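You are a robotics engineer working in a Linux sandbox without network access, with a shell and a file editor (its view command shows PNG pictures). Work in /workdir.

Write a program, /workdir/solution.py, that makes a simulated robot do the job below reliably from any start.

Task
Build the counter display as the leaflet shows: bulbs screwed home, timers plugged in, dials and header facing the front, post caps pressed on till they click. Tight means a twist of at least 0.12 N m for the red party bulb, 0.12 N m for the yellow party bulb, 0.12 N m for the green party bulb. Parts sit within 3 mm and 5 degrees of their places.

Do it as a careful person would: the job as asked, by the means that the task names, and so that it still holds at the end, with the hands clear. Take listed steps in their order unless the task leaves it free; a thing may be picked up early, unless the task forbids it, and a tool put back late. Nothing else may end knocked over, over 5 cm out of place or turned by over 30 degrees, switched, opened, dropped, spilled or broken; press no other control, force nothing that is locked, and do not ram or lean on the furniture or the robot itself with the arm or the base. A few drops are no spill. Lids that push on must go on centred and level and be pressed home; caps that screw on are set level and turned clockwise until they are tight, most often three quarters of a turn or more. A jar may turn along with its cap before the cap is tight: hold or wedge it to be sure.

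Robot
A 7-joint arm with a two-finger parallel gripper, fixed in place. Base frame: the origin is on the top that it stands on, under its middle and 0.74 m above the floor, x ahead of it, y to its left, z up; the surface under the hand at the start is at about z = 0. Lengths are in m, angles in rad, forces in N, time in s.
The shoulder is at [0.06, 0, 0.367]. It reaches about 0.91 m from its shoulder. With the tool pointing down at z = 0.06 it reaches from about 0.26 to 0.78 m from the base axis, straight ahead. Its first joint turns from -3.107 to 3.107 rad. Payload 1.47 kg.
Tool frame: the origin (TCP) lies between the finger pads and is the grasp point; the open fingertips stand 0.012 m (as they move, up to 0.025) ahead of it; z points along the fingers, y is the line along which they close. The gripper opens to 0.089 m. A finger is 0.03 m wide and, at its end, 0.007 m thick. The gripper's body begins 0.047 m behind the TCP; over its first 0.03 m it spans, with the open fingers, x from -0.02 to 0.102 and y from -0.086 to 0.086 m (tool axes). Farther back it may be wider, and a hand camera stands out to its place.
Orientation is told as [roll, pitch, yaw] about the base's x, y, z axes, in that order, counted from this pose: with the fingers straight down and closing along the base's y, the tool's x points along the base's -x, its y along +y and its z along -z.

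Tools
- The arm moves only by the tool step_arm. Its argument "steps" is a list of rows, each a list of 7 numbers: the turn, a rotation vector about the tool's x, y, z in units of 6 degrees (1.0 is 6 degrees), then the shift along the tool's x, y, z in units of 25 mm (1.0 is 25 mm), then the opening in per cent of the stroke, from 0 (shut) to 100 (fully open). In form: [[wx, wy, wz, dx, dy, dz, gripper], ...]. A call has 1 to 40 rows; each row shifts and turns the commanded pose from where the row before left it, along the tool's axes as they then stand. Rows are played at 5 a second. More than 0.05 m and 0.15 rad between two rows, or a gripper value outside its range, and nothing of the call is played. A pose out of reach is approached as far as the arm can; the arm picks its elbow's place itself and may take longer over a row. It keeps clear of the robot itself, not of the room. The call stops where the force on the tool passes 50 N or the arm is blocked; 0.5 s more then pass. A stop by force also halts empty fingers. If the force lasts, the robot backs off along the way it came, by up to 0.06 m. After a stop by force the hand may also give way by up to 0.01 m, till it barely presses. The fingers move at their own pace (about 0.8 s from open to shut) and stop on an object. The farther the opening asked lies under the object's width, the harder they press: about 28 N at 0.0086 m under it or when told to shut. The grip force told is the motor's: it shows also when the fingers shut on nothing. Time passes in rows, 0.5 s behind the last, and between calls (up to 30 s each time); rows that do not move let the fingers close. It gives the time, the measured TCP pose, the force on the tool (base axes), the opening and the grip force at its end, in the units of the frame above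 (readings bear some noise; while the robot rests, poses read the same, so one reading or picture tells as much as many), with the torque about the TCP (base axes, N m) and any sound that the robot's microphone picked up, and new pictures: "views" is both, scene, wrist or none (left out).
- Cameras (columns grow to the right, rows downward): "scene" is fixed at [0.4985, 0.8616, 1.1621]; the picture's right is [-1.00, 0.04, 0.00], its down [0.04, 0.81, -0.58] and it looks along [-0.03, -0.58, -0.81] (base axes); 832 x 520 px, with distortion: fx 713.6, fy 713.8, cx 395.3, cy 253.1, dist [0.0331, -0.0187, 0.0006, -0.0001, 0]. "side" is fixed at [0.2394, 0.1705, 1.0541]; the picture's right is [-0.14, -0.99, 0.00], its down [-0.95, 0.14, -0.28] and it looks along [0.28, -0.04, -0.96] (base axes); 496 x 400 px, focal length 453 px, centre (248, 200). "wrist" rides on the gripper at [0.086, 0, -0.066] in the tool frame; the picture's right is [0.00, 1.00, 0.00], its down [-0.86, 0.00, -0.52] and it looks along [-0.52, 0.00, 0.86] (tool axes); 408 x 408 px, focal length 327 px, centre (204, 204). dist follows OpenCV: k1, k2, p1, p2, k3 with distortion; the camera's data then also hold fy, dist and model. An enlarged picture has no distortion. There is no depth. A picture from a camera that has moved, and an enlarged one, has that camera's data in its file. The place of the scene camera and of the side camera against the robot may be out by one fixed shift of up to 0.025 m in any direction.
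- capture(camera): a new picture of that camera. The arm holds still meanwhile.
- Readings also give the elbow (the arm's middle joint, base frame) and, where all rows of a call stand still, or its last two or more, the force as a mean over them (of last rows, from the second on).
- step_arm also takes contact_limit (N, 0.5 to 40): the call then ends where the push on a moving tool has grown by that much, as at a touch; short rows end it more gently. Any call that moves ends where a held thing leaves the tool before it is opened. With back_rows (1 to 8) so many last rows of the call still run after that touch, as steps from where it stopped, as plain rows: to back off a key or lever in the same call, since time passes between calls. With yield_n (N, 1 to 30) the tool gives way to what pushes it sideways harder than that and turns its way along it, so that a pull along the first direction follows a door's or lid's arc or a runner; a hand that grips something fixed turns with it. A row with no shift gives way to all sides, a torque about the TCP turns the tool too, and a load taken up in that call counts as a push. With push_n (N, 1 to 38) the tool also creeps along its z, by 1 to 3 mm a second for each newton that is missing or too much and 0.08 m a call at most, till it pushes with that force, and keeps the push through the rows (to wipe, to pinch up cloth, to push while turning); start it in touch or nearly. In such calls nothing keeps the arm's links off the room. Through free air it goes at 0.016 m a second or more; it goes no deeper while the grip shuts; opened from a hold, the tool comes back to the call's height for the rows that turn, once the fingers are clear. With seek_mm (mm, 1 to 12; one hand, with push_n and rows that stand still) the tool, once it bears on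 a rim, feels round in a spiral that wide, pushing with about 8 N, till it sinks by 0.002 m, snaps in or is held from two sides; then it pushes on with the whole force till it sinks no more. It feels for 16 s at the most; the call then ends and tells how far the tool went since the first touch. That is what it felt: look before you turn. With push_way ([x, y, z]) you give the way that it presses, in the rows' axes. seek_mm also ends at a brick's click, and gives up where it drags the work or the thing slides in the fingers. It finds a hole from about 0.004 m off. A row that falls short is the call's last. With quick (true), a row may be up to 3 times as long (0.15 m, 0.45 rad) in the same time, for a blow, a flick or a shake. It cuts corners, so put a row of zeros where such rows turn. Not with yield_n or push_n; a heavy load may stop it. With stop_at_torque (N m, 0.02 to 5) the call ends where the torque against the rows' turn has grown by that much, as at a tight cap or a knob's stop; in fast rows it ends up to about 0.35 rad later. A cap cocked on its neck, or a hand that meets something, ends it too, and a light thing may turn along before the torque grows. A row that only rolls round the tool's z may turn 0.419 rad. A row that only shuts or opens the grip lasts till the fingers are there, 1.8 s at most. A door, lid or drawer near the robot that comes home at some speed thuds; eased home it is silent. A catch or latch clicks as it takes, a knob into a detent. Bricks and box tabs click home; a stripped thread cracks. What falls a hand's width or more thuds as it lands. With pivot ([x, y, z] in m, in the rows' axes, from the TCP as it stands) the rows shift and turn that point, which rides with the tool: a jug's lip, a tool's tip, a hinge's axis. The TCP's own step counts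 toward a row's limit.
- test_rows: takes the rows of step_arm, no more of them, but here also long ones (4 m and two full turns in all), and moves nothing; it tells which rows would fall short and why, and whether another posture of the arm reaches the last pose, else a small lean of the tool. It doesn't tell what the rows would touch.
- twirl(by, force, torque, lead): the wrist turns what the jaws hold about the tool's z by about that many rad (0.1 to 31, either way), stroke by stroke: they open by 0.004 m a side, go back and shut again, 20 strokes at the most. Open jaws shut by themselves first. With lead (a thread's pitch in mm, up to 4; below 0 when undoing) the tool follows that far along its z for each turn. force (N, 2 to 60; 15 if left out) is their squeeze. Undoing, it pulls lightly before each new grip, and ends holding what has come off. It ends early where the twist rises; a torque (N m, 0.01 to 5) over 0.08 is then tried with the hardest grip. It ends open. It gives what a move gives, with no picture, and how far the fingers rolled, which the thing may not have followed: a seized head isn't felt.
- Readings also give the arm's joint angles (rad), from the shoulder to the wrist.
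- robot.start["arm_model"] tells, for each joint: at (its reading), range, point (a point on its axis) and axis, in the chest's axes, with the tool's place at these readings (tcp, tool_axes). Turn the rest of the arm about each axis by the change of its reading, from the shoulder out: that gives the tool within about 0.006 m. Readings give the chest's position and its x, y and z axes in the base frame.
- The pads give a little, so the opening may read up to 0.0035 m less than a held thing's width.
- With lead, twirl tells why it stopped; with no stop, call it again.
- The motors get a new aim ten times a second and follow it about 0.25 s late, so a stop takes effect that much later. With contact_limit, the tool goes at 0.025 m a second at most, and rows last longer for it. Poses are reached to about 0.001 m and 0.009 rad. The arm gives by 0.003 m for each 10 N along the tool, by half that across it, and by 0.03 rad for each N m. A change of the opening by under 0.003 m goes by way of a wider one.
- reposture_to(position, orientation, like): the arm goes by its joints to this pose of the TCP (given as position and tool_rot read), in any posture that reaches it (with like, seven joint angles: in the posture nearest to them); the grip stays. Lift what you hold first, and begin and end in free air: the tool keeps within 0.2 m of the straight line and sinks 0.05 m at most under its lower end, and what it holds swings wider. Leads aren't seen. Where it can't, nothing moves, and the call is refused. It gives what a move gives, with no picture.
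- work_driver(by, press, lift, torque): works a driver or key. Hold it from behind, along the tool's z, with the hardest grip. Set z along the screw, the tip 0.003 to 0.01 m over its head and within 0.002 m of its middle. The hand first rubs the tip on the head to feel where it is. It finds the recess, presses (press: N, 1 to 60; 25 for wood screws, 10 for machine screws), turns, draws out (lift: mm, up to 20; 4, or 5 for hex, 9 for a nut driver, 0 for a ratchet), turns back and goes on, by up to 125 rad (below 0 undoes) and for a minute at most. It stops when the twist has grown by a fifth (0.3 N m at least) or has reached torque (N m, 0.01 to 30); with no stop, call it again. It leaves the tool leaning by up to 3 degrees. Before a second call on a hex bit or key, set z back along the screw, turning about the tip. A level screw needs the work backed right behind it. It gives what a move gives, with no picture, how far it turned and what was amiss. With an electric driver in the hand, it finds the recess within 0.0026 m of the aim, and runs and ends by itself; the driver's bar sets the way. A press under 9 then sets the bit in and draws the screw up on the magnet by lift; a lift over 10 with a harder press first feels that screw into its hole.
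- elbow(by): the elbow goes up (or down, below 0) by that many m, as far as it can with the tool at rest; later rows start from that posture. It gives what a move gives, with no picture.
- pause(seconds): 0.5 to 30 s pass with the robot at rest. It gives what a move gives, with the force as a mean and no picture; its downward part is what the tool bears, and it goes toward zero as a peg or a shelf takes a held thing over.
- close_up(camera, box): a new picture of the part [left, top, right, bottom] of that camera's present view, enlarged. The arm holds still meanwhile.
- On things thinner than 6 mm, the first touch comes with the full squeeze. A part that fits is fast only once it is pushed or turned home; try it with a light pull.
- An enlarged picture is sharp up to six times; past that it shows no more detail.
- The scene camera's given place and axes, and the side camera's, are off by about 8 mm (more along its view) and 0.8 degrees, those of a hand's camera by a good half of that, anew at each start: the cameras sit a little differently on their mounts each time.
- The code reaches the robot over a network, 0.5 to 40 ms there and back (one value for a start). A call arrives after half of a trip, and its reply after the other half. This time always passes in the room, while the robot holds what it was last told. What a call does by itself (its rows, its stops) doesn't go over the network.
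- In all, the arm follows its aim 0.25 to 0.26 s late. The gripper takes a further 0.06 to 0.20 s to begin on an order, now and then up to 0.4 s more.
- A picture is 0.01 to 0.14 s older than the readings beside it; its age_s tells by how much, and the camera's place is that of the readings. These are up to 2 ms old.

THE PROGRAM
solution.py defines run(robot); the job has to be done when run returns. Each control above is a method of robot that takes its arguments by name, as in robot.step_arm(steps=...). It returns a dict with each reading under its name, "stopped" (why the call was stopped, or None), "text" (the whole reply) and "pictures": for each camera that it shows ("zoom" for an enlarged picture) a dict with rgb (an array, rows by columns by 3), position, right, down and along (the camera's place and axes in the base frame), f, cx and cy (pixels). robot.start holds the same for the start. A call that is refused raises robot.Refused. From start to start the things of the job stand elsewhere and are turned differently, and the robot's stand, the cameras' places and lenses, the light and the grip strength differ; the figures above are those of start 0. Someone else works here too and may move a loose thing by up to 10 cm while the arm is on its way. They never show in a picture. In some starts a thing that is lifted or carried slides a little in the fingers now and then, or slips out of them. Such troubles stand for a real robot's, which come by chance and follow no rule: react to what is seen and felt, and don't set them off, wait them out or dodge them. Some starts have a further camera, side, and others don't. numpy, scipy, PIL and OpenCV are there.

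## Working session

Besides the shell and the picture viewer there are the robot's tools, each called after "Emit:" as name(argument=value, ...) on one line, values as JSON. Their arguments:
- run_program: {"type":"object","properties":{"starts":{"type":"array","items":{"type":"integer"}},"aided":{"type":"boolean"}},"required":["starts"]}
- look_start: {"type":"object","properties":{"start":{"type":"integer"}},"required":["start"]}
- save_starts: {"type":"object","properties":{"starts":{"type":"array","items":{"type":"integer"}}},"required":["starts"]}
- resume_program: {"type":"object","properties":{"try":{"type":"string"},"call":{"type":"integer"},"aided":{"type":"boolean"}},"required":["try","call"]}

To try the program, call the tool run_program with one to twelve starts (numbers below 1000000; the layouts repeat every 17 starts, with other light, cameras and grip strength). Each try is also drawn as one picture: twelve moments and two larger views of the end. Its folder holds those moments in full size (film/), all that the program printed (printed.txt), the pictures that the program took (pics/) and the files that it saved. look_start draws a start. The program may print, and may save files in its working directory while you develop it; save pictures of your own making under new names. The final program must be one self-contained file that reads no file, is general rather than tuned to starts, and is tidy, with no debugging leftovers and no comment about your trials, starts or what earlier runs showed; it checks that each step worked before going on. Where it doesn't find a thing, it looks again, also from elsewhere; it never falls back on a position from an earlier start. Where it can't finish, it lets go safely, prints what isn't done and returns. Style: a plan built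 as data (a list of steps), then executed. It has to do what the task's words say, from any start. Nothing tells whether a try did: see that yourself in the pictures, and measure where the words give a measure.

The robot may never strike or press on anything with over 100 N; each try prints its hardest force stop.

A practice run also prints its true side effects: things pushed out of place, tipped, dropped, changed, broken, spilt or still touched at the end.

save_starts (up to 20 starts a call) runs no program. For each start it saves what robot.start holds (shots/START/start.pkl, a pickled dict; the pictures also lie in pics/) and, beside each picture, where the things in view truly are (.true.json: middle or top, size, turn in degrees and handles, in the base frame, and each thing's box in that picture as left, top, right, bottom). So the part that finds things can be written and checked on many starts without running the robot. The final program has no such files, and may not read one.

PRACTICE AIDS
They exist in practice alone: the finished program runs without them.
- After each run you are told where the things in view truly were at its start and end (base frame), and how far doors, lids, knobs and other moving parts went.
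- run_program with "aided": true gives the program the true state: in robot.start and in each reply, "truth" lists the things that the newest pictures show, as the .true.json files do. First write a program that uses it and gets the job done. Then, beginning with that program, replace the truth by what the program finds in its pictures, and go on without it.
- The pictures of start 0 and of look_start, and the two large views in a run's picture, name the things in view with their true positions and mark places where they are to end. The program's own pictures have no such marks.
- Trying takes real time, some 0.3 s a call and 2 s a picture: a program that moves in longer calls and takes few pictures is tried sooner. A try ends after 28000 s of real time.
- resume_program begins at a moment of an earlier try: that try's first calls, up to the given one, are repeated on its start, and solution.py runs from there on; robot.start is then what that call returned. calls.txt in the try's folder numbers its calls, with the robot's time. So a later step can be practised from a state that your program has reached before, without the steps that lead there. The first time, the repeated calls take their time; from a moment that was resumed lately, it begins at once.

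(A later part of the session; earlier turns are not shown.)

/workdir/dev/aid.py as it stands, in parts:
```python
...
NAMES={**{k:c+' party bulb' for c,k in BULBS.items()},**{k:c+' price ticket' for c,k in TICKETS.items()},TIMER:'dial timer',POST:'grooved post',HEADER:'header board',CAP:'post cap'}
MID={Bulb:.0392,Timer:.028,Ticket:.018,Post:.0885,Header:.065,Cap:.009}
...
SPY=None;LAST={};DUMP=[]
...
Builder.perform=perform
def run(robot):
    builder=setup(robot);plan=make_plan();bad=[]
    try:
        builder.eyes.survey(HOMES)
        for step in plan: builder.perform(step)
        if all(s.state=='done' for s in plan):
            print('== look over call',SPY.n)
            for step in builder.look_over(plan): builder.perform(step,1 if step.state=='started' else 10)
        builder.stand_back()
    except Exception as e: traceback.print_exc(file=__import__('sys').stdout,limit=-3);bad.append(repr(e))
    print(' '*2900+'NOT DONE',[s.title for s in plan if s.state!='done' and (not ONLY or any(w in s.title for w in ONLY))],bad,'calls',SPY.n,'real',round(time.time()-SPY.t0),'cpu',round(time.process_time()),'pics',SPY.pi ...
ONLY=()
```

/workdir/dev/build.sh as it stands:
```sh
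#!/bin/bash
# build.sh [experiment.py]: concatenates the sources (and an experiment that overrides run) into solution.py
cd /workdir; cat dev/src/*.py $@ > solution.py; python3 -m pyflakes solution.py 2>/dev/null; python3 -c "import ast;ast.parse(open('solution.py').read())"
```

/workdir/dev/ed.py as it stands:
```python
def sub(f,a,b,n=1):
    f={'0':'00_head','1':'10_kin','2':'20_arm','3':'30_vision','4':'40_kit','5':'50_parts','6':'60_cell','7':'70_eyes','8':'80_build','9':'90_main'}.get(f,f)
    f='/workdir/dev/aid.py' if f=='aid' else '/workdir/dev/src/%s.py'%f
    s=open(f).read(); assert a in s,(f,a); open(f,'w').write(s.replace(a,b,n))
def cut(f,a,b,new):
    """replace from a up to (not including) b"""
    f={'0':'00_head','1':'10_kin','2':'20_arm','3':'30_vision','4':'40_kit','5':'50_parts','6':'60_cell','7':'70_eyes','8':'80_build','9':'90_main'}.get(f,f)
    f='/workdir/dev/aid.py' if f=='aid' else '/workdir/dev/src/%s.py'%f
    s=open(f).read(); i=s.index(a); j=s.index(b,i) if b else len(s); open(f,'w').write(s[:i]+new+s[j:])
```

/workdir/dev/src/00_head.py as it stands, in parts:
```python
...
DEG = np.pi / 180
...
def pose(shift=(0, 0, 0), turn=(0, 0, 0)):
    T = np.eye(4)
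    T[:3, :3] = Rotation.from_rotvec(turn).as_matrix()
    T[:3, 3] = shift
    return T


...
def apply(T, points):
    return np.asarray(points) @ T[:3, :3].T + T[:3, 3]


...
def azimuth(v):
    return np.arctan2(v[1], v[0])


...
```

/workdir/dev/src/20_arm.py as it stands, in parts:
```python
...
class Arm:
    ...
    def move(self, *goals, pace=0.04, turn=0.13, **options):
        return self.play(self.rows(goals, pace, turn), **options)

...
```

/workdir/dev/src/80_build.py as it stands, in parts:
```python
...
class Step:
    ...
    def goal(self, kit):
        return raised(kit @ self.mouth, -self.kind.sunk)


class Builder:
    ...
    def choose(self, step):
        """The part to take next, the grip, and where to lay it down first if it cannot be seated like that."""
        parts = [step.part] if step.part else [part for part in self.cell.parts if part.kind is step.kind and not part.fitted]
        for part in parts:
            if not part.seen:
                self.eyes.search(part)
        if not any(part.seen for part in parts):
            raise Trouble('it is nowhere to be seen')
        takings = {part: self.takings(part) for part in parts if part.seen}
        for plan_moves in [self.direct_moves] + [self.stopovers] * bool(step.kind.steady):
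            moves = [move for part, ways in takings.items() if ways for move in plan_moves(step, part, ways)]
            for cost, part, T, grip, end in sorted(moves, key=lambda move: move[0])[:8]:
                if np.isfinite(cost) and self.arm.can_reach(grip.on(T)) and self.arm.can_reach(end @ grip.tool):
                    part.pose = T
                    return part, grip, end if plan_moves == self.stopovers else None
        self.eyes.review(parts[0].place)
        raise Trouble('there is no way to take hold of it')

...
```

```bash
cd /workdir/dev; cat > /tmp/e1.py <<'E'
from ed import *
sub('8',"sorted(moves, key=lambda move: move[0])[:8]:","sorted(moves, key=lambda move: move[0])[:40]:")
sub('aid',"    print(' '*2900+'NOT DONE'","    print(' '*2900+verdict(plan,builder),'NOT DONE'")
sub('aid',"def run(robot):",'''def verdict(plan,builder):
    P=[t for t in SPY.things if t['name']=='display plinth']
    if not P: return ''
    K=pose((*P[0]['centre'][:2],0),P[0]['yaw']*DEG*Z);out=[];worst=(0,'')
    for s in plan:
        G=s.goal(K);c=apply(G,MID[type(s.kind)]*Z);ts=[t for t in SPY.things if t['name']==NAMES[s.kind]]
        if not ts: out.append(s.title+' unseen');continue
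        t=min(ts,key=lambda t:norm(c-t['centre']));d=1000*K[:3,:3].T@(t['centre']-c);per=2*np.pi/len(s.kind.alike)
        dy=0 if isinstance(s.kind,Bulb) else ((t['yaw']*DEG-azimuth(G[:,0])+per/2)%per-per/2)/DEG
        worst=max(worst,(round(float(norm(d)),1),s.title.split('the ')[1]))
        if norm(d)>2.4 or abs(dy)>3 or t['tilt']>3 or d[2]>1.2: out.append('%s %s yaw %d tilt %d'%(s.title,d,dy,t['tilt']))
    return 'plinth moved %s worst %s %s'%(1000*(inv(builder.cell.board)@builder.cell.kit)[:2,3],worst,out)
def run(robot):''')
E
PYTHONPATH=. python /tmp/e1.py; cd ..; bash dev/build.sh dev/aid.py; du -sh runs; df -h /workdir | tail -1
```

```text
3.1G	runs
/dev/vda        252G  4.7G   77G   6% /
```

Emit:
run_program(starts=[52,55,62,63,64,65,66,61], aided=true)

```text
start 52: the program ran to its end; ended at 873 s after 449 calls; force stops 0; side effects: none; picture: runs/031_start52/film.png
truly, at the start (base frame, m): grooved post middle [0.694, 0.289, 0.098], turned -135.0 degrees; grooved post middle [0.764, 0.218, 0.098], turned -135.0 degrees; header board middle [0.786, 0.296, 0.074], turned -45.0 degrees; red price ticket middle [0.697, 0.172, 0.027], turned -135.0 degrees; yellow price ticket middle [0.747, 0.123, 0.027], turned -135.0 degrees; green price ticket middle [0.648, 0.222, 0.027], turned -135.0 degrees; post cap middle [0.63, 0.331, 0.018], turned -135.0 degrees; post cap middle [0.583, 0.262, 0.018], turned -3.0 degrees; red party bulb middle [0.378, -0.227, 0.048], turned -43.0 degrees; yellow party bulb middle [0.255, -0.079, 0.048], turned -135.0 degrees; green party bulb middle [0.319, -0.142, 0.048], turned -135.0 degrees; dial timer middle [0.199, -0.185, 0.04], turned -135.0 degrees; dial timer middle [0.291,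 -0.277, 0.04], turned -135.0 degrees; display plinth middle [0.443, 0.081, 0.04], turned -135.0 degrees; display kit board middle [0.492, 0.031, 0.019], turned -135.0 degrees; display leaflet middle [0.683, -0.16, 0.133], turned -135.0 degrees
truly, at the end (base frame, m): grooved post middle [0.574, 0.118, 0.124], turned -135.0 degrees; grooved post middle [0.404, -0.051, 0.124], turned 45.0 degrees; header board middle [0.488, 0.034, 0.135], turned -135.0 degrees; red price ticket middle [0.447, 0.178, 0.053], turned -135.0 degrees; yellow price ticket middle [0.396, 0.127, 0.053], turned -135.0 degrees; green price ticket middle [0.344, 0.076, 0.053], turned -135.0 degrees; post cap middle [0.574, 0.118, 0.212], turned -135.0 degrees; post cap middle [0.404, -0.051, 0.212], turned -135.0 degrees; red party bulb middle [0.497, 0.128, 0.083], turned 19.0 degrees; yellow party bulb middle [0.446, 0.077, 0.083], turned -103.0 degrees; green party bulb middle [0.395, 0.026, 0.083], turned -103.0 degrees; dial timer middle [0.323, -0.008, 0.066], turned -135.0 degrees; dial timer middle [0.532, 0.201, 0.066], turned -135.0 degrees; display plinth middle [0.442, 0.08, 0.04], turned -135.0 degrees; display kit board middle [0.492, 0.031, 0.019], turned -135.0 degrees
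                                                                                                                                                                                                                                                                                                                                                                                                                                                                                                                                                                                                                                                                                                                                                                                                                                                                                                                                                                                                                                                                                                                                                                                                                                                                                                                                                                                                                                                                                                                                                                                                                                                                                                                                                                                                                                                                                                                                                                                                                                                                                                                                                                                                                                                                                                                                                                                                                                                                                          plinth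 moved [ 0.8 -0. ] worst (1.6, 'right timer') [] NOT DONE [] [] calls 449 real 1059 cpu 201 pics 76

start 55: the program ran to its end; ended at 910 s after 473 calls; force stops 0; side effects: none; picture: runs/031_start55/film.png
truly, at the start (base frame, m): grooved post middle [0.286, 0.445, 0.098], turned -90.0 degrees; grooved post middle [0.386, 0.445, 0.098], turned -90.0 degrees; header board middle [0.346, 0.515, 0.074], turned 0.0 degrees; red price ticket middle [0.371, 0.365, 0.027], turned -90.0 degrees; yellow price ticket middle [0.441, 0.365, 0.027], turned -90.0 degrees; green price ticket middle [0.301, 0.365, 0.027], turned -90.0 degrees; post cap middle [0.218, 0.443, 0.018], turned 75.0 degrees; post cap middle [0.22, 0.342, 0.018], turned -111.0 degrees; red party bulb middle [0.416, -0.125, 0.048], turned -90.0 degrees; yellow party bulb middle [0.236, -0.125, 0.048], turned -90.0 degrees; green party bulb middle [0.326, -0.125, 0.048], turned -90.0 degrees; dial timer middle [0.271, -0.24, 0.04], turned -90.0 degrees; dial timer middle [0.39, -0.213, 0.036], turned 171.0 degrees; display plinth middle [0.256, 0.12, 0.04], turned -90.0 degrees; display kit board middle [0.326, 0.12, 0.019], turned -90.0 degrees; display leaflet middle [0.597, 0.118, 0.133], turned -90.0 degrees
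truly, at the end (base frame, m): grooved post middle [0.32, 0.24, 0.124], turned -90.0 degrees; grooved post middle [0.321, 0.0, 0.124], turned 90.0 degrees; header board middle [0.32, 0.121, 0.135], turned -90.0 degrees; red price ticket middle [0.188, 0.191, 0.053], turned -90.0 degrees; yellow price ticket middle [0.188, 0.12, 0.053], turned -90.0 degrees; green price ticket middle [0.189, 0.047, 0.053], turned -91.0 degrees; post cap middle [0.32, 0.24, 0.212], turned 90.0 degrees; post cap middle [0.321, 0.0, 0.212], turned -90.0 degrees; red party bulb middle [0.259, 0.192, 0.083], turned -40.0 degrees; yellow party bulb middle [0.26, 0.12, 0.083], turned -43.0 degrees; green party bulb middle [0.26, 0.048, 0.083], turned -76.0 degrees; dial timer middle [0.232, 0.268, 0.066], turned -90.0 degrees; dial timer middle [0.233, -0.028, 0.066], turned -90.0 degrees; display plinth middle [0.255, 0.12, 0.04], turned -90.0 degrees; display kit board middle [0.326, 0.12, 0.019], turned -90.0 degrees; display leaflet middle [0.597, 0.118, 0.133], turned -90.0 degrees
                                                                                                                                                                                                                                                                                                                                                                                                                                                                                                                                                                                                                                                                                                                                                                                                                                                                                                                                                                                                                                                                                                                                                                                                                                                                                                                                                                     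                                                                                                                                                                                                                                                                                                                                                                                                                                                                                                                                                                                                                                                                                                                                                                                                                                                                                                                                                                                                                                                                                                                      plinth moved [-0.  -1.4] worst (1.4, 'red ticket') [] NOT DONE [] [] calls 473 real 1117 cpu 198 pics 78

start 62: the program ran to its end; ended at 871 s after 458 calls; force stops 0; side effects: none; picture: runs/031_start62/film.png
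truly, at the start (base frame, m): grooved post middle [0.658, 0.254, 0.098], turned -135.0 degrees; grooved post middle [0.729, 0.183, 0.098], turned -135.0 degrees; header board middle [0.75, 0.261, 0.074], turned -45.0 degrees; red price ticket middle [0.662, 0.137, 0.027], turned -135.0 degrees; yellow price ticket middle [0.711, 0.088, 0.027], turned -135.0 degrees; green price ticket middle [0.612, 0.187, 0.027], turned -135.0 degrees; post cap middle [0.595, 0.296, 0.018], turned -135.0 degrees; post cap middle [0.545, 0.247, 0.018], turned -135.0 degrees; red party bulb middle [0.347, -0.241, 0.048], turned -135.0 degrees; yellow party bulb middle [0.22, -0.114, 0.048], turned -135.0 degrees; green party bulb middle [0.294, -0.16, 0.048], turned 15.0 degrees; dial timer middle [0.163, -0.22, 0.04], turned -135.0 degrees; dial timer middle [0.255, -0.314, 0.038], turned 140.0 degrees; display plinth middle [0.407, 0.045, 0.04], turned -135.0 degrees; display kit board middle [0.457, -0.004, 0.019], turned -135.0 degrees; shipping label middle [0.784, 0.44, 0.075], turned -135.0 degrees
truly, at the end (base frame, m): grooved post middle [0.537, 0.084, 0.124], turned -135.0 degrees; grooved post middle [0.369, -0.087, 0.124], turned 46.0 degrees; header board middle [0.453, -0.001, 0.135], turned -134.0 degrees; red price ticket middle [0.41, 0.143, 0.053], turned -135.0 degrees; yellow price ticket middle [0.359, 0.091, 0.053], turned -135.0 degrees; green price ticket middle [0.308, 0.04, 0.053], turned -134.0 degrees; post cap middle [0.537, 0.084, 0.212], turned -135.0 degrees; post cap middle [0.369, -0.087, 0.212], turned 136.0 degrees; red party bulb middle [0.46, 0.093, 0.083], turned -72.0 degrees; yellow party bulb middle [0.41, 0.042, 0.083], turned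 -102.0 degrees; green party bulb middle [0.359, -0.01, 0.083], turned 63.0 degrees; dial timer middle [0.495, 0.167, 0.066], turned -135.0 degrees; dial timer middle [0.287, -0.044, 0.066], turned -135.0 degrees; display plinth middle [0.406, 0.045, 0.04], turned -135.0 degrees; display kit board middle [0.457, -0.004, 0.019], turned -135.0 degrees
                                                                                                                                                                                                                                                                                                                                                                                                                                                                                                                                                                                                                                                                                                                                                                                                                                                                                                                                                                                                                                                                                                                                                                                                                                                                                                                                                                                                                                                                                                                                                                                                                                                                                                                                                                                                                                                                                                                                                                                                                                                                                                                                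                                                                                                                                                                                                                                                                                                                                                           plinth moved [ 1.3 -0.8] worst (1.8, 'left timer') [] NOT DONE [] [] calls 458 real 1118 cpu 200 pics 77

start 63: the program ran to its end; ended at 1060 s after 550 calls; force stops 0; side effects: none; picture: runs/031_start63/film.png
truly, at the start (base frame, m): grooved post middle [0.286, 0.645, 0.098], turned -90.0 degrees; grooved post middle [0.386, 0.645, 0.098], turned -90.0 degrees; header board middle [0.346, 0.715, 0.074], turned 0.0 degrees; red price ticket middle [0.371, 0.565, 0.027], turned -90.0 degrees; yellow price ticket middle [0.441, 0.565, 0.027], turned -90.0 degrees; green price ticket middle [0.301, 0.565, 0.027], turned -90.0 degrees; post cap middle [0.211, 0.63, 0.018], turned -90.0 degrees; post cap middle [0.211, 0.56, 0.018], turned -90.0 degrees; red party bulb middle [0.416, 0.075, 0.048], turned -90.0 degrees; yellow party bulb middle [0.236, 0.075, 0.048], turned -90.0 degrees; green party bulb middle [0.326, 0.075, 0.048], turned -90.0 degrees; dial timer middle [0.281, 0.001, 0.035], turned 117.0 degrees; dial timer middle [0.41, -0.028, 0.04], turned 103.0 degrees; display plinth middle [0.256, 0.32, 0.04], turned -90.0 degrees; display kit board middle [0.326, 0.32, 0.019], turned -90.0 degrees
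truly, at the end (base frame, m): grooved post middle [0.316, 0.436, 0.124], turned -89.0 degrees; grooved post middle [0.318, 0.196, 0.124], turned 91.0 degrees; header board middle [0.317, 0.317, 0.135], turned -89.0 degrees; red price ticket middle [0.184, 0.388, 0.053], turned -89.0 degrees; yellow price ticket middle [0.185, 0.315, 0.053], turned -89.0 degrees; green price ticket middle [0.186, 0.243, 0.053], turned -89.0 degrees; post cap middle [0.318, 0.196, 0.212], turned -179.0 degrees; post cap middle [0.316, 0.436, 0.212], turned -89.0 degrees; red party bulb middle [0.255, 0.388, 0.083], turned -27.0 degrees; yellow party bulb middle [0.256, 0.316, 0.083], turned -57.0 degrees; green party bulb middle [0.257, 0.244, 0.083], turned -57.0 degrees; dial timer middle [0.231, 0.168, 0.066], turned -89.0 degrees; dial timer middle [0.228, 0.464, 0.066], turned -89.0 degrees; display plinth middle [0.251, 0.316, 0.04], turned -89.0 degrees; display kit board middle [0.321, 0.316, 0.019], turned -89.0 degrees
                                                                                                                                                                                                                                                                                                                                                                                                                                                                                                                                                                                                                                                                                                                                                                                                                                                                                                                                                                                                                                                                                                                                                                                                                                                                                                                                                                                                                         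                                                                                                                                                                                                                                                                                                                                                                                                                                                                                                                                                                                                                                                                                                                                                                                                                                                                                                                                                                                                                                                                  plinth moved [ 5.  -4.9] worst (1.7, 'right post') [] NOT DONE [] [] calls 550 real 1300 cpu 265 pics 99

start 64: the program ran to its end; ended at 2331 s after 901 calls; force stops 0; side effects: none; picture: runs/031_start64/film.png
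truly, at the start (base frame, m): grooved post middle [0.286, 0.645, 0.098], turned -90.0 degrees; grooved post middle [0.386, 0.645, 0.098], turned -90.0 degrees; header board middle [0.346, 0.715, 0.074], turned 0.0 degrees; red price ticket middle [0.371, 0.565, 0.027], turned -90.0 degrees; yellow price ticket middle [0.441, 0.565, 0.027], turned -90.0 degrees; green price ticket middle [0.301, 0.565, 0.027], turned -90.0 degrees; post cap middle [0.211, 0.63, 0.018], turned -90.0 degrees; post cap middle [0.226, 0.542, 0.018], turned 80.0 degrees; red party bulb middle [0.436, 0.082, 0.048], turned -90.0 degrees; yellow party bulb middle [0.236, 0.075, 0.048], turned -90.0 degrees; green party bulb middle [0.322, 0.095, 0.048], turned -124.0 degrees; dial timer middle [0.283, 0.0, 0.035], turned 179.0 degrees; dial timer middle [0.409, -0.017, 0.036], turned 24.0 degrees; display plinth middle [0.256, 0.32, 0.04], turned -90.0 degrees; display kit board middle [0.326, 0.32, 0.019], turned -90.0 degrees
truly, at the end (base frame, m): grooved post middle [0.322, 0.44, 0.124], turned -90.0 degrees; grooved post middle [0.462, 0.465, 0.053], turned 173.0 degrees; header board middle [0.322, 0.318, 0.135], turned -90.0 degrees; red price ticket middle [0.19, 0.392, 0.053], turned -90.0 degrees; yellow price ticket middle [0.19, 0.319, 0.053], turned -90.0 degrees; green price ticket middle [0.19, 0.248, 0.053], turned -91.0 degrees; post cap middle [0.32, 0.158, 0.044], turned 164.0 degrees; post cap middle [0.322, 0.44, 0.212], turned 0.0 degrees; red party bulb middle [0.261, 0.392, 0.083], turned -25.0 degrees; yellow party bulb middle [0.261, 0.32, 0.083], turned -55.0 degrees; green party bulb middle [0.261, 0.248, 0.083], turned -88.0 degrees; dial timer middle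 [0.234, 0.468, 0.066], turned -90.0 degrees; dial timer middle [0.234, 0.172, 0.067], turned -90.0 degrees; display kit board middle [0.326, 0.32, 0.019], turned -90.0 degrees; display plinth middle [0.256, 0.32, 0.04], turned -90.0 degrees; display leaflet middle [0.597, 0.32, 0.133], turned -90.0 degrees
                                                                                                                                                                                                                                                                                                                                                                                                                                                                                                                                                                                                                                                                                                                                                                                                                                                                                                                                                                                                                                                                                                                                                                                                                                                                                                                                                                                                                                                                                                                                                                                                                                                                                                                                                                                                                                                                                                                                                                                                                                                                                                                                                                           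                                                                                                               plinth moved [ 0.6 -0.2] worst (240.0, 'right post') ['stand up the right post [-240.    -0.     0.5] yaw -180 tilt 0', 'press on the right cap [  42.   -2. -168.] yaw -16 tilt 180'] NOT DONE ['stand up the right post', 'press on the right cap'] ['Runaway()'] calls 901 real 2721 cpu 1054 pics 223

start 65: the program ran to its end; ended at 1307 s after 658 calls; force stops 0; side effects: none; picture: runs/031_start65/film.png
truly, at the start (base frame, m): grooved post middle [0.286, 0.345, 0.098], turned -90.0 degrees; grooved post middle [0.386, 0.345, 0.098], turned -90.0 degrees; header board middle [0.346, 0.415, 0.074], turned 0.0 degrees; red price ticket middle [0.371, 0.265, 0.027], turned -90.0 degrees; yellow price ticket middle [0.441, 0.265, 0.027], turned -90.0 degrees; green price ticket middle [0.301, 0.265, 0.027], turned -90.0 degrees; post cap middle [0.231, 0.336, 0.018], turned -117.0 degrees; post cap middle [0.211, 0.26, 0.018], turned -90.0 degrees; red party bulb middle [0.432, -0.241, 0.048], turned 42.0 degrees; yellow party bulb middle [0.236, -0.225, 0.048], turned -90.0 degrees; green party bulb middle [0.312, -0.244, 0.048], turned 47.0 degrees; dial timer middle [0.271, -0.34, 0.04], turned -90.0 degrees; dial timer middle [0.401, -0.34, 0.04], turned -90.0 degrees; shipping label middle [0.243, 0.565, 0.075], turned -90.0 degrees; display leaflet middle [0.596, 0.02, 0.133], turned -90.0 degrees; label feeder middle [0.269, 0.565, 0.038], turned -90.0 degrees
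truly, at the end (base frame, m): grooved post middle [0.321, 0.14, 0.124], turned -90.0 degrees; grooved post middle [0.322, -0.1, 0.124], turned 90.0 degrees; header board middle [0.321, 0.02, 0.135], turned -90.0 degrees; red price ticket middle [0.189, 0.092, 0.053], turned -90.0 degrees; yellow price ticket middle [0.19, 0.019, 0.053], turned -90.0 degrees; green price ticket middle [0.19, -0.053, 0.053], turned -90.0 degrees; post cap middle [0.321, 0.14, 0.212], turned 179.0 degrees; post cap middle [0.322, -0.1, 0.212], turned 180.0 degrees; red party bulb middle [0.26, 0.091, 0.083], turned 60.0 degrees; yellow party bulb middle [0.261, 0.019, 0.083], turned -69.0 degrees; green party bulb middle [0.261, -0.053, 0.083], turned 49.0 degrees; dial timer middle [0.234, -0.129, 0.066], turned -90.0 degrees; dial timer middle [0.233, 0.168, 0.066], turned -90.0 degrees; display plinth middle [0.256, 0.019, 0.04], turned -90.0 degrees; display kit board middle [0.326, 0.02, 0.019], turned -90.0 degrees; display leaflet middle [0.596, 0.02, 0.133], turned -90.0 degrees
                                                                                                                                                                                                                                                                                                                                                                                                                                                                                                                                                                                                                                                                                                                                                                                                                                                                                                                                                                                                                                                                                                                                                                                                                                                                                                                                                               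                                                                                                                                                                                                                                                                                                                                                                                                                                                                                                                                                                                                                                                                                                                                                                                                                                                                                                                                                                                                                                                                                                                            plinth moved [ 0.6 -0.1] worst (1.5, 'left post') [] NOT DONE [] [] calls 658 real 1526 cpu 236 pics 108

start 66: the program ran to its end; ended at 2260 s after 901 calls; force stops 0; side effects: disp cap0 is still touched; picture: runs/031_start66/film.png
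truly, at the start (base frame, m): grooved post middle [0.286, 0.645, 0.098], turned -90.0 degrees; grooved post middle [0.386, 0.645, 0.098], turned -90.0 degrees; header board middle [0.346, 0.715, 0.074], turned 0.0 degrees; red price ticket middle [0.371, 0.565, 0.027], turned -90.0 degrees; yellow price ticket middle [0.441, 0.565, 0.027], turned -90.0 degrees; green price ticket middle [0.301, 0.565, 0.027], turned -90.0 degrees; post cap middle [0.199, 0.616, 0.018], turned 151.0 degrees; post cap middle [0.211, 0.56, 0.018], turned -90.0 degrees; red party bulb middle [0.416, 0.075, 0.048], turned -90.0 degrees; yellow party bulb middle [0.236, 0.075, 0.048], turned -90.0 degrees; green party bulb middle [0.326, 0.075, 0.048], turned -90.0 degrees; dial timer middle [0.275, -0.016, 0.038], turned -5.0 degrees; dial timer middle [0.404, -0.015, 0.035], turned 38.0 degrees; display plinth middle [0.256, 0.32, 0.04], turned -90.0 degrees; display kit board middle [0.326, 0.32, 0.019], turned -90.0 degrees; display leaflet middle [0.596, 0.32, 0.133], turned -90.0 degrees
truly, at the end (base frame, m): grooved post middle [0.322, 0.44, 0.124], turned -90.0 degrees; grooved post middle [0.322, 0.2, 0.124], turned 90.0 degrees; header board middle [0.322, 0.321, 0.135], turned -90.0 degrees; red price ticket middle [0.19, 0.392, 0.053], turned -90.0 degrees; yellow price ticket middle [0.19, 0.32, 0.053], turned -90.0 degrees; green price ticket middle [0.19, 0.248, 0.053], turned -90.0 degrees; post cap middle [0.322, 0.2, 0.226], turned 180.0 degrees; post cap middle [0.322, 0.44, 0.212], turned 179.0 degrees; red party bulb middle [0.261, 0.392, 0.083], turned -24.0 degrees; yellow party bulb middle [0.261, 0.32, 0.083], turned -25.0 degrees; green party bulb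 middle [0.261, 0.248, 0.083], turned -53.0 degrees; dial timer middle [0.234, 0.173, 0.066], turned -90.0 degrees; dial timer middle [0.378, 0.013, 0.042], turned 98.0 degrees; display plinth middle [0.256, 0.32, 0.04], turned -90.0 degrees; display kit board middle [0.326, 0.32, 0.019], turned -90.0 degrees; display leaflet middle [0.596, 0.32, 0.133], turned -90.0 degrees
                                                                                                                                                                                                                                                                                                                                                                                                                                                                                                                                                                                                                                                                                                                                                                                                                                                                                                                                                                                                                                                                                                                                                                                                                                                                                                                                                                                                                                                                                                                                                                                                                                                                                                                                                                                                                                                                                                                                                                                                                                                                                                      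                                                                                                                                                                                                         plinth moved [ 0.3 -0.4] worst (295.0, 'left timer') ['plug in the left timer [295.  -0.   0.] yaw 0 tilt 0', 'press on the right cap [-0. -0. 14.] yaw 0 tilt 63'] NOT DONE ['plug in the left timer', 'press on the right cap'] ['Runaway()'] calls 901 real 2944 cpu 784 pics 207

start 61: the program ran to its end; ended at 893 s after 460 calls; force stops 0; side effects: none; picture: runs/031_start61/film.png
truly, at the start (base frame, m): grooved post middle [0.658, 0.254, 0.098], turned -135.0 degrees; grooved post middle [0.729, 0.183, 0.098], turned -135.0 degrees; header board middle [0.75, 0.261, 0.074], turned -45.0 degrees; red price ticket middle [0.662, 0.137, 0.027], turned -135.0 degrees; yellow price ticket middle [0.711, 0.088, 0.027], turned -135.0 degrees; green price ticket middle [0.612, 0.187, 0.027], turned -135.0 degrees; post cap middle [0.595, 0.296, 0.018], turned -135.0 degrees; post cap middle [0.545, 0.247, 0.018], turned -135.0 degrees; red party bulb middle [0.365, -0.244, 0.048], turned 103.0 degrees; yellow party bulb middle [0.22, -0.114, 0.048], turned -135.0 degrees; green party bulb middle [0.284, -0.178, 0.048], turned -135.0 degrees; dial timer middle [0.163, -0.22, 0.04], turned -135.0 degrees; dial timer middle [0.267, -0.315, 0.04], turned -167.0 degrees; display plinth middle [0.407, 0.045, 0.04], turned -135.0 degrees; display kit board middle [0.457, -0.004, 0.019], turned -135.0 degrees; shipping label middle [0.784, 0.44, 0.075], turned -135.0 degrees
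truly, at the end (base frame, m): grooved post middle [0.538, 0.083, 0.124], turned -135.0 degrees; grooved post middle [0.368, -0.087, 0.124], turned 45.0 degrees; header board middle [0.453, -0.002, 0.135], turned -135.0 degrees; red price ticket middle [0.411, 0.142, 0.053], turned -136.0 degrees; yellow price ticket middle [0.361, 0.091, 0.053], turned -135.0 degrees; green price ticket middle [0.309, 0.041, 0.053], turned -135.0 degrees; post cap middle [0.538, 0.083, 0.212], turned -45.0 degrees; post cap middle [0.368, -0.087, 0.212], turned -136.0 degrees; red party bulb middle [0.461, 0.092, 0.083], turned 149.0 degrees; yellow party bulb middle [0.41, 0.041, 0.083], turned -104.0 degrees; green party bulb middle [0.359, -0.01, 0.083], turned -103.0 degrees; dial timer middle [0.286, -0.044, 0.066], turned -135.0 degrees; dial timer middle [0.497, 0.165, 0.066], turned -135.0 degrees; display plinth middle [0.407, 0.044, 0.04], turned -135.0 degrees; display kit board middle [0.457, -0.004, 0.019], turned -135.0 degrees
                                                                                                                                                                                                                                                                                                                                                                                                                                                                                                                                                                                                                                                                                                                                                                                                                                                                                                                                                                                                                                                                                                                                                                                                                                                                                                                                                                                                          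                                                                                                                                                                                                                                                                                                                                                                                                                                                                                                                                                                                                                                                                                                                                                                                                                                                                                                                                                                                                                                                                                  plinth moved [1.3 0.2] worst (1.4, 'right timer') [] NOT DONE [] [] calls 460 real 1132 cpu 218 pics 79
```

```bash
cd /workdir; LIM=3 python dev/brief.py 31:64 31:66 | cut -c1-165 | head -170
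```

```text
##### /workdir/runs/031_start64
== plug in the left timer call 205 t=439
 confirm 226 True views 1 0.17 err [0.1 1.4 0.4] yaw 0 tilt 0.3/0 true off [ 0.1 -1.6 -0. ] sup 0.94 n 95
== plug in the right timer call 226 t=479
 ~slide 237 dial timer [0.5 0.1 4.1] tilt 4
 hold 239 foot shift [-2.5 0.2 3.4] turn [ 0. -4.2 -0.1] err [0.8 0.1 0.8] yaw 0 tilt 4.0/4 sup 0.43 n 61
 confirm 250 True views 1 0.71 err [-0.1 0.5 1.1] yaw 0 tilt 0.2/0 true off [ 0.1 -0.6 1. ] sup 0.95 n 97
== slot in the red ticket call 250 t=520
 touch 267 foot [-73.6 -66.8 43.1] goal [-72. -66. 37.2] F [-0.3 -0.3 1.4]
 ~stopped 268 stopped in row 2: it sank and bears again, or is held from two sides
== slot in the green ticket call 301 t=621
 touch 319 foot [ 72. -67.2 41.5] goal [ 72. -66. 37.2] F [-1.7 0.2 -0.6]
 ~stopped 320 stopped in row 2: it sank and bears again, or is held from two sides
== stand up the right post call 350 t=704
 ~stopped 361 stopped in row 18: the held thing left the tool
 ~moved 361 t=725 grooved post [-324. 130. 186.] -> [-145. 208. 54.] yaw -91.0 176.0 tilt 64 tcp [-59. 131. 332.]
stand up the right post: the part has left the fingers
 spot 364 grooved post False err [ 60. 54.6 -27.6] yaw -110 tilt 8.9/0 sup 0.11 n 10
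 study 364 - 370 grooved post False at [-141. 182. 35.] views 3 err [ 60. 54.6 -27.6] yaw -110 tilt 8.9/0 sup 0.17 n 42 cpu 60
   (14 failed looks)
 study 384 - 390 grooved post True at [-579. -12. 35.] views 3 err [-434.8 -102.5 -35.2] yaw -96 tilt 134.0/0 sup 0.56 n 174 cpu 56
 find 384 grooved post True err [-434.8 -102.5 -35.2] yaw -96 tilt 134.0/0 cpu 56.7
 spot 392 grooved post True err [-439.1 -105.7 -35.2] yaw -96 tilt 134.0/0 sup 0.61 n 68
stand up the right post: there is no way to take hold of it
 spot 394 grooved post False err [-439.1 -105.7 -35.2] yaw -96 tilt 134.0/0 sup 0.68 n 60
 study 394 - 400 grooved post True at [-584. -12. 35.] views 3 err [-436.4 -95.8 -38.9] yaw 75 tilt 132.6/0 sup 0.72 n 189 cpu 50
 find 394 grooved post True err [-436.4 -95.8 -38.9] yaw 75 tilt 132.6/0 cpu 50.1
stand up the right post: there is no way to take hold of it
 find 402 grooved post True err [-416.1 -109.7 -25.4] yaw 85 tilt 40.7/0 cpu 50.8
stand up the right post: there is no way to take hold of it
== slide in the header call 446 t=1153
 touch 464 foot [ -3.7 66.4 215.6] goal [-14.5 66. 215.4] F [-0.2 -1.1 0. ]
== press on the left cap call 473 t=1242
 ~slide 487 close_up post cap [-2.3 0.9 1. ] tilt 0
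 hold 486 foot shift [-0.4 0.3 -0.7] turn [ 0. 0.4 -0. ] err [-0.5 1.8 1.2] yaw 0 tilt 0.6/0 sup 0.60 n 43
 ~slide 489 post cap [ 2.2 -1.2 -1.6] tilt 1
== press on the right cap call 494 t=1277
 ~moved 501 t=1287 post cap [-310. -45. 18.] -> [-368. 26. 18.] yaw -90.0 -100.0 tilt 0 tcp [-311. -45. 42.]
 spot 507 post cap False err [ 58.4 -70.7 0. ] yaw 10 tilt 0.0/0 sup 0.00 n 0
press on the right cap: the fingers did not close on the part
 ~stopped 521 stopped in row 10: the held thing left the tool
 ~moved 521 t=1322 post cap [-119. 66. 212.] -> [-266. 66. 20.] yaw 0.0 87.0 tilt 90 tcp [-257. 110. 220.]
 ~moved 521 t=1322 post cap [-367. 26. 108.] -> [-119. 66. 212.] yaw -100.0 0.0 tilt 0 tcp [-257. 110. 220.]
press on the right cap: the part has left the fingers
 spot 524 post cap False err [ 6. 44.3 -2.1] yaw -3 tilt 7.4/90 sup 0.03 n 1
 choose 530 lean 0 seat 90 roll 0 w 23 stopover [-255. -32. 20.] tilt 89
 touch 539 foot [-255.1 -33.6 20.1] goal [-256.1 -33. 10.5] F [ 0.7 -0.6 0. ]
 hold 552 foot shift [ 1.5 0.1 -2.4] turn [ 0. -2.4 0. ] err [ 0.1 3.3 -0.5] yaw 0 tilt 2.4/0 sup 0.91 n 68
 sunk 556 12.4 of 9.0
 confirm 571 False views 3 9.00 err [239.7 0.6 0. ] yaw 0 tilt 0.0/0 true off [-239.7 -0.6 -0. ] sup 0.09 n 14
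 spot 579 post cap False err [239.7 0.5 0. ] yaw 0 tilt 0.0/0 sup 0.08 n 4
press on the right cap: it does not sit in its place
 sunk 599 12.0 of 9.0
 confirm 613 False views 3 9.00 err [-99.8 11.4 194. ] yaw -24 tilt 0.0/180 true off [ 99.8 -11.4 -194. ] sup 0.09 n 13
press on the right cap: it does not sit in its place
 choose 630 lean 15 seat 165 roll 0 w 23 stopover [140. 160. 27.] tilt 180
 touch 642 foot [138.3 160.8 27.2] goal [139.3 160.7 17. ] F [-0.1 0.5 0. ]
 choose 646 lean 30 seat 150 roll 0 w 23 stopover [-260. -49. 20.] tilt 89
 touch 658 foot [-260.6 -49.3 19.6] goal [-260.3 -49.3 10.5] F [-0.4 -1.2 0. ]
 hold 676 foot shift [ 1.5 0. -0.3] turn [-0.1 -1.5 -0. ] err [ 2.1 0.2 -0.1] yaw 0 tilt 1.4/1 sup 0.86 n 61
 sunk 680 13.0 of 9.0
 confirm 695 False views 3 9.00 err [240.4 0.2 0. ] yaw 0 tilt 0.0/0 true off [-240.4 -0.2 -0. ] sup 0.09 n 13
 study 703 - 710 post cap False at [286. 41. 35.] views 3 err [240.4 0.3 0. ] yaw 0 tilt 0.0/0 sup 0.00 n 0 cpu 35
 study 710 - 718 post cap False at [258. 54. 35.] views 3 err [240.4 0.3 0. ] yaw 0 tilt 0.0/0 sup 0.00 n 0 cpu 33
press on the right cap: it does not sit in its place
press on the right cap: the part has left the fingers
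 hold 744 foot shift [-1.3 0.6 4.8] turn [ 0.1 10.4 -0.1] err [-3. 1.5 -4.1] yaw 0 tilt 10.5/1 sup 0.95 n 78
 sunk 751 14.4 of 9.0
 study 774 - 785 post cap False at [163. 60. 35.] views 3 err [-42. 1.5 168. ] yaw 16 tilt 0.0/180 sup 0.00 n 0 cpu 28
   (31 failed looks)
Traceback (most recent call last):
 File "solution.py", line 2261, in play
 r=_play(self,rows,**k)
 File "solution.py", line 319, in play
 self.note(self.robot.step_arm(steps=rows[first:first + 40], **options))
 ~~~~~~~~~~~~~~~~~~~^^^^^^^^^^^^^^^^^^^^^^^^^^^^^^^^^^^^^^^^^
 File "solution.py", line 2171, in call
 if self.n>MAXCALLS or time.time()-self.t0>MAXREAL: raise Runaway()
 ^^^^^^^^^^^^^^^
<run_path>.Runaway
##### /workdir/runs/031_start66
 study 26 - 33 post cap True at [-286. -51. 35.] views 2 err [-1.9 -1.6 3.9] yaw 1 tilt 66.3/0 sup 0.88 n 81 cpu 6
== screw in the yellow bulb call 87 t=205
 hold 99 foot shift [-0.7 4.3 -0.8] turn [-4.7 -1.1 0.1] err [-1. 0.1 0.3] yaw - tilt 4.8/5 sup 0.82 n 131
 ~slide 105 close_up yellow bulb [-2. 0.7 -1.3] tilt 1
== screw in the green bulb call 147 t=316
 touch 162 foot [71.8 4.8 58.4] goal [72. 5. 56.5] F [-0.4 0. -0.8]
== plug in the left timer call 202 t=421
 ~moved 211 t=439 dial timer [335. 148. 75.] -> [356. 118. 68.] yaw 38.0 84.0 tilt 138 tcp [347. 157. 152.]
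 ~stopped 212 stopped in row 3: the held thing left the tool
 ~moved 212 t=440 dial timer [337. 19. 38.] -> [322. 23. 35.] yaw -5.0 9.0 tilt 24 tcp [334. 163. 153.]
 ~moved 212 t=440 dial timer [356. 118. 68.] -> [307. 122. 44.] yaw 84.0 102.0 tilt 147 tcp [334. 163. 153.]
plug in the left timer: the part has left the fingers
 spot 215 dial timer False err [27.6 26.2 -8.8] yaw -64 tilt 23.0/147 sup 0.24 n 24
 study 217 - 223 dial timer False at [313. 145. 35.] views 3 err [13.7 33.7 -9.2] yaw -68 tilt 22.8/147 sup 0.14 n 42 cpu 64
 study 223 - 229 dial timer False at [294. 47. 35.] views 3 err [13.7 33.7 -9.2] yaw -68 tilt 22.8/147 sup 0.11 n 29 cpu 66
 study 229 - 231 dial timer False at [469. 190. 35.] views 1 err [13.7 33.7 -9.2] yaw -68 tilt 22.8/147 sup 0.17 n 7 cpu 2
   (23 failed looks)
 find 272 dial timer True err [-863.4 -154.5 20.3] yaw 157 tilt 127.5/147 cpu 62.3
 spot 280 dial timer True err [-863.5 -163.3 20.3] yaw -24 tilt 127.5/147 sup 0.65 n 43
plug in the left timer: there is no way to take hold of it
 spot 282 dial timer True err [-863. -161.3 20.3] yaw -22 tilt 127.5/147 sup 0.65 n 43
plug in the left timer: there is no way to take hold of it
plug in the left timer: there is no way to take hold of it
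== plug in the right timer call 296 t=874
 spot 303 dial timer False err [14.2 -4.5 2. ] yaw -14 tilt 0.0/24 sup 0.34 n 34
 hold 319 foot shift [ 4.8 -0.3 18.1] turn [ 0.1 0. -0.1] err [-0.5 0.4 0.1] yaw 0 tilt 0.1/1 sup 0.32 n 35
 ~slide 326 dial timer [-2.1 0.3 -7. ] tilt 0
 sunk 326 26.6 of 19.0
== slot in the red ticket call 331 t=938
 touch 348 foot [-72.5 -66.4 41.4] goal [-72. -66. 37.2] F [-0.4 -0.2 0.3]
 ~stopped 349 stopped in row 2: it sank and bears again, or is held from two sides
== slot in the yellow ticket call 355 t=984
 ~slide 367 yellow ticket [ 0.1 -0.1 3.8] tilt 1
 touch 372 foot [ -0.6 -65.5 45.8] goal [ -9.1 -66. 46.2] F [-0.4 -1.2 1. ]
 ~slide 373 yellow ticket [ 0.7 -0.6 2.4] tilt 15
 touch 373 foot [ -1. -65.5 47.3] goal [ -9.1 -66. 46.2] F [-1.3 -0.4 -0.2]
 sunk 378 4.4 of 9.2
== slot in the green ticket call 382 t=1030
 ~slide 395 green ticket [0.6 0. 5.3] tilt 2
 hold 396 foot shift [ 1.1 -0.2 5. ] turn [-0.1 1.1 -0. ] err [-0.4 -1.8 -0.9] yaw 0 tilt 1.1/2 sup 0.64 n 105
 touch 399 foot [ 71.7 -67.2 41.1] goal [ 72. -66. 37.2] F [-1.8 -0.4 0.4]
== slide in the header call 452 t=1146
 spot 454 header board True err [-2.1 -0.3 0. ] yaw 0 tilt 0.4/0 sup 1.00 n 90
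 touch 470 foot [ -3.6 67.3 214.7] goal [-14.5 66. 215.4] F [ 0.8 -0.9 -0.9]
== press on the left cap call 479 t=1204
 hold 491 foot shift [-14.2 -0. 4.5] turn [ 0. -13.1 -0. ] err [ -0.6 -11.6 -4.9] yaw 0 tilt 12.9/2 sup 0.63 n 17
 hold 494 foot shift [ 0.7 -0.2 -0.6] turn [ 0. 1.2 -0. ] err [-0.4 -9.2 -7. ] yaw 0 tilt 1.1/13 sup 0.58 n 36
 sunk 498 5.1 of 9.0
 ~moved 499 t=1238 post cap [-121. 78. 223.] -> [-92. 214. 20.] yaw -89.0 -49.0 tilt 90 tcp [-120. 71. 245.]
 confirm 513 False views 3 9.00 err [ -27.4 -147.8 192. ] yaw -41 tilt 0.0/90 true off [ 27.4 147.8 -192. ] sup 0.04 n 6
 spot 519 post cap False err [ -27.3 -147.8 192. ] yaw -41 tilt 0.0/90 sup 0.08 n 4
press on the left cap: it does not sit in its place
 hold 536 foot shift [-1.1 -0.4 1.4] turn [ 0.1 -0.5 -0.1] err [-0.2 -2.3 -0. ] yaw 1 tilt 0.3/1 sup 0.92 n 45
 touch 539 foot [-120.8 66.5 211. ] goal [-120. 66. 205.] F [-0.1 -0.3 -0.9]
 ~stopped 540 stopped in row 2: it sank and bears again, or is held from two sides
== press on the right cap call 546 t=1328
 spot 552 post cap True err [-1.4 -0.9 3.9] yaw -2 tilt 66.3/0 sup 0.96 n 44
 hold 558 foot shift [-4.2 -0. 1.6] turn [-0. -4.5 0. ] err [-0.5 -1.6 5.3] yaw 1 tilt 4.4/66 sup 0.59 n 33
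 hold 561 foot shift [-0.4 -0.1 0.4] turn [-0. -0.5 -0. ] err [-0.8 -2.5 4.1] yaw 0 tilt 0.7/62 sup 0.68 n 49
 touch 564 foot [119.9 67.1 221.3] goal [120. 66. 205.] F [0.5 0.3 2.1]
 touch 565 foot [120.7 66.9 221.7] goal [120. 66. 205.] F [0.2 0.2 1.3]
 hold 569 foot shift [ 0.1 -0. -0.1] turn [-0. 0.2 -0. ] err [-1. -1.8 4.6] yaw 0 tilt 0.2/62 sup 0.55 n 22
 touch 572 foot [120.8 67. 221.3] goal [119.3 66. 205. ] F [-0.8 -0.1 2. ]
 ~moved 587 t=1444 post cap [-293. -54. 19.] -> [-293. -53. 18.] yaw 151.0 151.0 tilt 0 tcp [-298. -64. 43.]
press on the right cap: it does not find its seat
press on the right cap: it does not find its seat
 spot 634 post cap True err [-1.2 -0.1 3.3] yaw -1 tilt 66.2/0 sup 0.93 n 43
press on the right cap: it does not find its seat
 spot 673 post cap True err [-1.3 -0.4 2.3] yaw -1 tilt 66.1/0 sup 1.00 n 46
 ~moved 742 t=1886 post cap [-285. -40. 19.] -> [-285. -39. 18.] yaw 150.0 149.0 tilt 0 tcp [-290. -48. 43.]
 ~moved 828 t=2103 post cap [-281. -35. 19.] -> [-280. -35. 18.] yaw 150.0 150.0 tilt 0 tcp [-286. -45. 42.]
 ~stopped 837 stopped in row 8: the held thing left the tool
press on the right cap: the part has left the fingers
Traceback (most recent call last):
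 File "solution.py", line 2261, in play
 r=_play(self,rows,**k)
 File "solution.py", line 319, in play
 self.note(self.robot.step_arm(steps=rows[first:first + 40], **options))
 ~~~~~~~~~~~~~~~~~~~^^^^^^^^^^^^^^^^^^^^^^^^^^^^^^^^^^^^^^^^^
 File "solution.py", line 2171, in call
 if self.n>MAXCALLS or time.time()-self.t0>MAXREAL: raise Runaway()
 ^^^^^^^^^^^^^^^
<run_path>.Runaway
```

```bash
cd /workdir; bash dev/build.sh; cat dev/t_study.py dev/util.py dev/dump.py; ls runs/031_start64/*study* runs/031_start66/*study* | xargs -n1 basename | tr '\n' ' '
```

```text
from dump import *
import os
ims=[]
for a in sys.argv[1:]:
    r,s,*ns=a.split(':');views=[]
    for n in ns:
        f=sorted(glob.glob('/workdir/runs/%03d_start%s/d%04d_study*.pkl'%(int(r),s,int(n))))[0];d,eyes,vs,part=load(f);views+=vs
    views=views[:3];kind=part.kind;t,_=truth(d,part);centre=np.array(t['centre'])+(.01,-.01,0);part.seen=False;pix=[];vs=[]
    for v in views:
        p=next((p for p in peaks(v,kind,eyes.marks(v,part)) if norm(v.on_level(p,centre[2])-centre)<.04+kind.anchor[2]),None)
        if p is not None: vs.append(v);pix.append(p)
    if len(vs)<2: print(a,'no peaks');continue
    c=meeting(vs,pix,centre);out='%s %s n%d c %s'%(a,NAMES[kind][-6:],len(vs),(1000*(c-t['centre'])).round())
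    for level in (eyes.cell.level(c),None):
        t0=time.time();found=make_out(vs,kind,c,level)
        if found: out+=' | sup %.2f n %d err %.1f tilt %d/%d'%(found[1].support,found[1].count,1000*norm(apply(found[0],MID[type(kind)]*Z)-t['centre']),round(tilt_of(found[0])/DEG),t['tilt'])
        else: out+=' | none'
        out+=' %.0fs'%(time.time()-t0)
        if found and found[1].support>float(os.environ.get("S",.75)): break
    print(out,flush=True)
    for v in vs[:3]: ims.append(draw_match(v,kind,found[0]) if found else draw(v,[]))
tile(ims[:12],4)
import sys,pickle,time,json,glob; sys.path.insert(0,'/workdir')
from solution import *
from PIL import Image
np.set_printoptions(suppress=True,precision=2,linewidth=170)
def draw(view,items,k=1,gamma=.7):
    im=cv2.resize((255*(view.rgb.clip(0,255)/255)**gamma).astype('uint8'),None,fx=k,fy=k,interpolation=cv2.INTER_CUBIC)
    for outline,T in items:
        E=outline(apply(inv(T),view.pose[:3,3]));P=apply(T,E[:,:3])
        for (x,y),v in zip(view.project(P),view.sees(P)):
            if abs(x)<5000 and abs(y)<5000: cv2.circle(im,(int(((x+.5)*k-.5)*16),int(((y+.5)*k-.5)*16)),14,(255,0,255) if v else (0,200,255),-1,cv2.LINE_AA,4)
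    return im
def tile(ims,cols,out='/tmp/m.png'):
    h=max(i.shape[0] for i in ims);w=max(i.shape[1] for i in ims);M=np.zeros((h*((len(ims)+cols-1)//cols),w*cols,3),'uint8')
    for n,i in enumerate(ims): M[n//cols*h:n//cols*h+i.shape[0],n%cols*w:n%cols*w+i.shape[1]]=i
    Image.fromarray(M).save(out)
LAYOUT={**{s:(.4428,.0809,-135) for s in(0,1,5,8,9,16)},**{s:(.4074,.0452,-135) for s in(6,10,11)},**{s:(.256,.12,-90) for s in(2,4)},**{s:(.256,.32,-90) for s in(3,12,13,15)},7:(.256,-.18,-90),14:(.256,.02,-90)}
def true_kit(s):
    x,y,a=LAYOUT[s%17];return pose((x,y,0),a*DEG*Z)
def draw_match(view,kind,T,size=400):
    seen=inv(view.pose)@T;P,found,N,good=match_edges(view,kind.outline,seen,.0005);at=view.pixels(apply(seen,P));miss=((at-found)*N).sum(1)
    k=4;im=draw(view,[],k)
    for p,g,m in zip(at,good,miss): cv2.circle(im,tuple(np.rint((p+.5)*k-.5).astype(int).tolist()),3,(0,255,0) if g and abs(m)<1 else (255,0,0) if not g else (0,80,255),-1)
    c=(at.max(0)+at.min(0))/2;h=np.ptp(at,axis=0).max()*.55+8;x,y=np.clip((c-h)*k,0,None).astype(int)
    return cv2.resize(im[y:y+int(2*h*k),x:x+int(2*h*k)],(size,size),interpolation=cv2.INTER_AREA)
from util import *
class FakeArm: pass
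def load(f):
    d=pickle.load(open(f,'rb'));cell=Cell.__new__(Cell);cell.kit,cell.board=d['kit'],d['board']
    cell.parts=[Part(k,T,se,fi) for (k,_),T,fi,se in zip(HOMES,d['poses'],d['fitted'],d.get('seen',[True]*13))]
    cell.held=None if d['held'] is None else cell.parts[d['held']];cell.hold=d['hold'];cell.arm=FakeArm();cell.arm.tool=d['tool'];cell.arm.gap=d['gap']
    eyes=Eyes(cell);eyes.mount,eyes.balance=d['mount'],d['balance'];part=None if d['part'] is None else cell.parts[d['part']];views=[]
    for pic,fingers in d['views']:
        v=View(pic,eyes.mount,eyes.balance);v.fingers=fingers;views.append(eyes.focus(v,part))
    return d,eyes,views,part
NAMES={**{k:c+' party bulb' for c,k in BULBS.items()},**{k:c+' price ticket' for c,k in TICKETS.items()},TIMER:'dial timer',POST:'grooved post',HEADER:'header board',CAP:'post cap'}
MID={Bulb:.0392,Timer:.028,Ticket:.018,Post:.0885,Header:.065,Cap:.009}
def truth(d,part,T=None):
    T=part.pose if T is None else T;c=apply(T,MID[type(part.kind)]*Z)
    t=min([t for t in d['truth'] if t['name']==NAMES[part.kind]],key=lambda t:norm(c-t['centre']))
    return t,pose(t['centre'],t['yaw']*DEG*Z)@pose(-MID[type(part.kind)]*Z)
def err(d,part,T=None):
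    T=part.pose if T is None else T;t,G=truth(d,part,T);c=apply(T,MID[type(part.kind)]*Z)
    return 'err(own) %s turn %s tilt/%d'%(1000*G[:3,:3].T@(c-t['centre']),turn_of(inv(G)@T)/DEG,t['tilt'])
d0015_study0.pkl d0019_study2.pkl d0023_study3.pkl d0027_study4.pkl d0031_study11.pkl d0037_study12.pkl d0366_study9.pkl d0376_study9.pkl d0382_study9.pkl d0386_study9.pkl d0396_study9.pkl d0404_study9.pkl d0417_study9.pkl d0434_study9.pkl d0442_study9.pkl d0509_study12.pkl d0526_study12.pkl d0582_study12.pkl d0624_study12.pkl d0706_study12.pkl d0712_study12.pkl d0720_study12.pkl d0778_study12.pkl d0788_study12.pkl d0800_study12.pkl d0807_study12.pkl d0815_study12.pkl d0825_study12.pkl d0834_study12.pkl d0840_study12.pkl d0851_study12.pkl d0857_study12.pkl d0868_study12.pkl d0874_study12.pkl d0882_study12.pkl d0892_study12.pkl d0894_study12.pkl d0015_study3.pkl d0019_study4.pkl d0023_study11.pkl d0029_study12.pkl d0219_study4.pkl d0225_study4.pkl d0231_study4.pkl d0235_study4.pkl d0243_study4.pkl d0251_study4.pkl d0257_study4.pkl d0262_study4.pkl d0270_study4.pkl d0274_study4.pkl d0306_study3.pkl d0522_study11.pkl 
```

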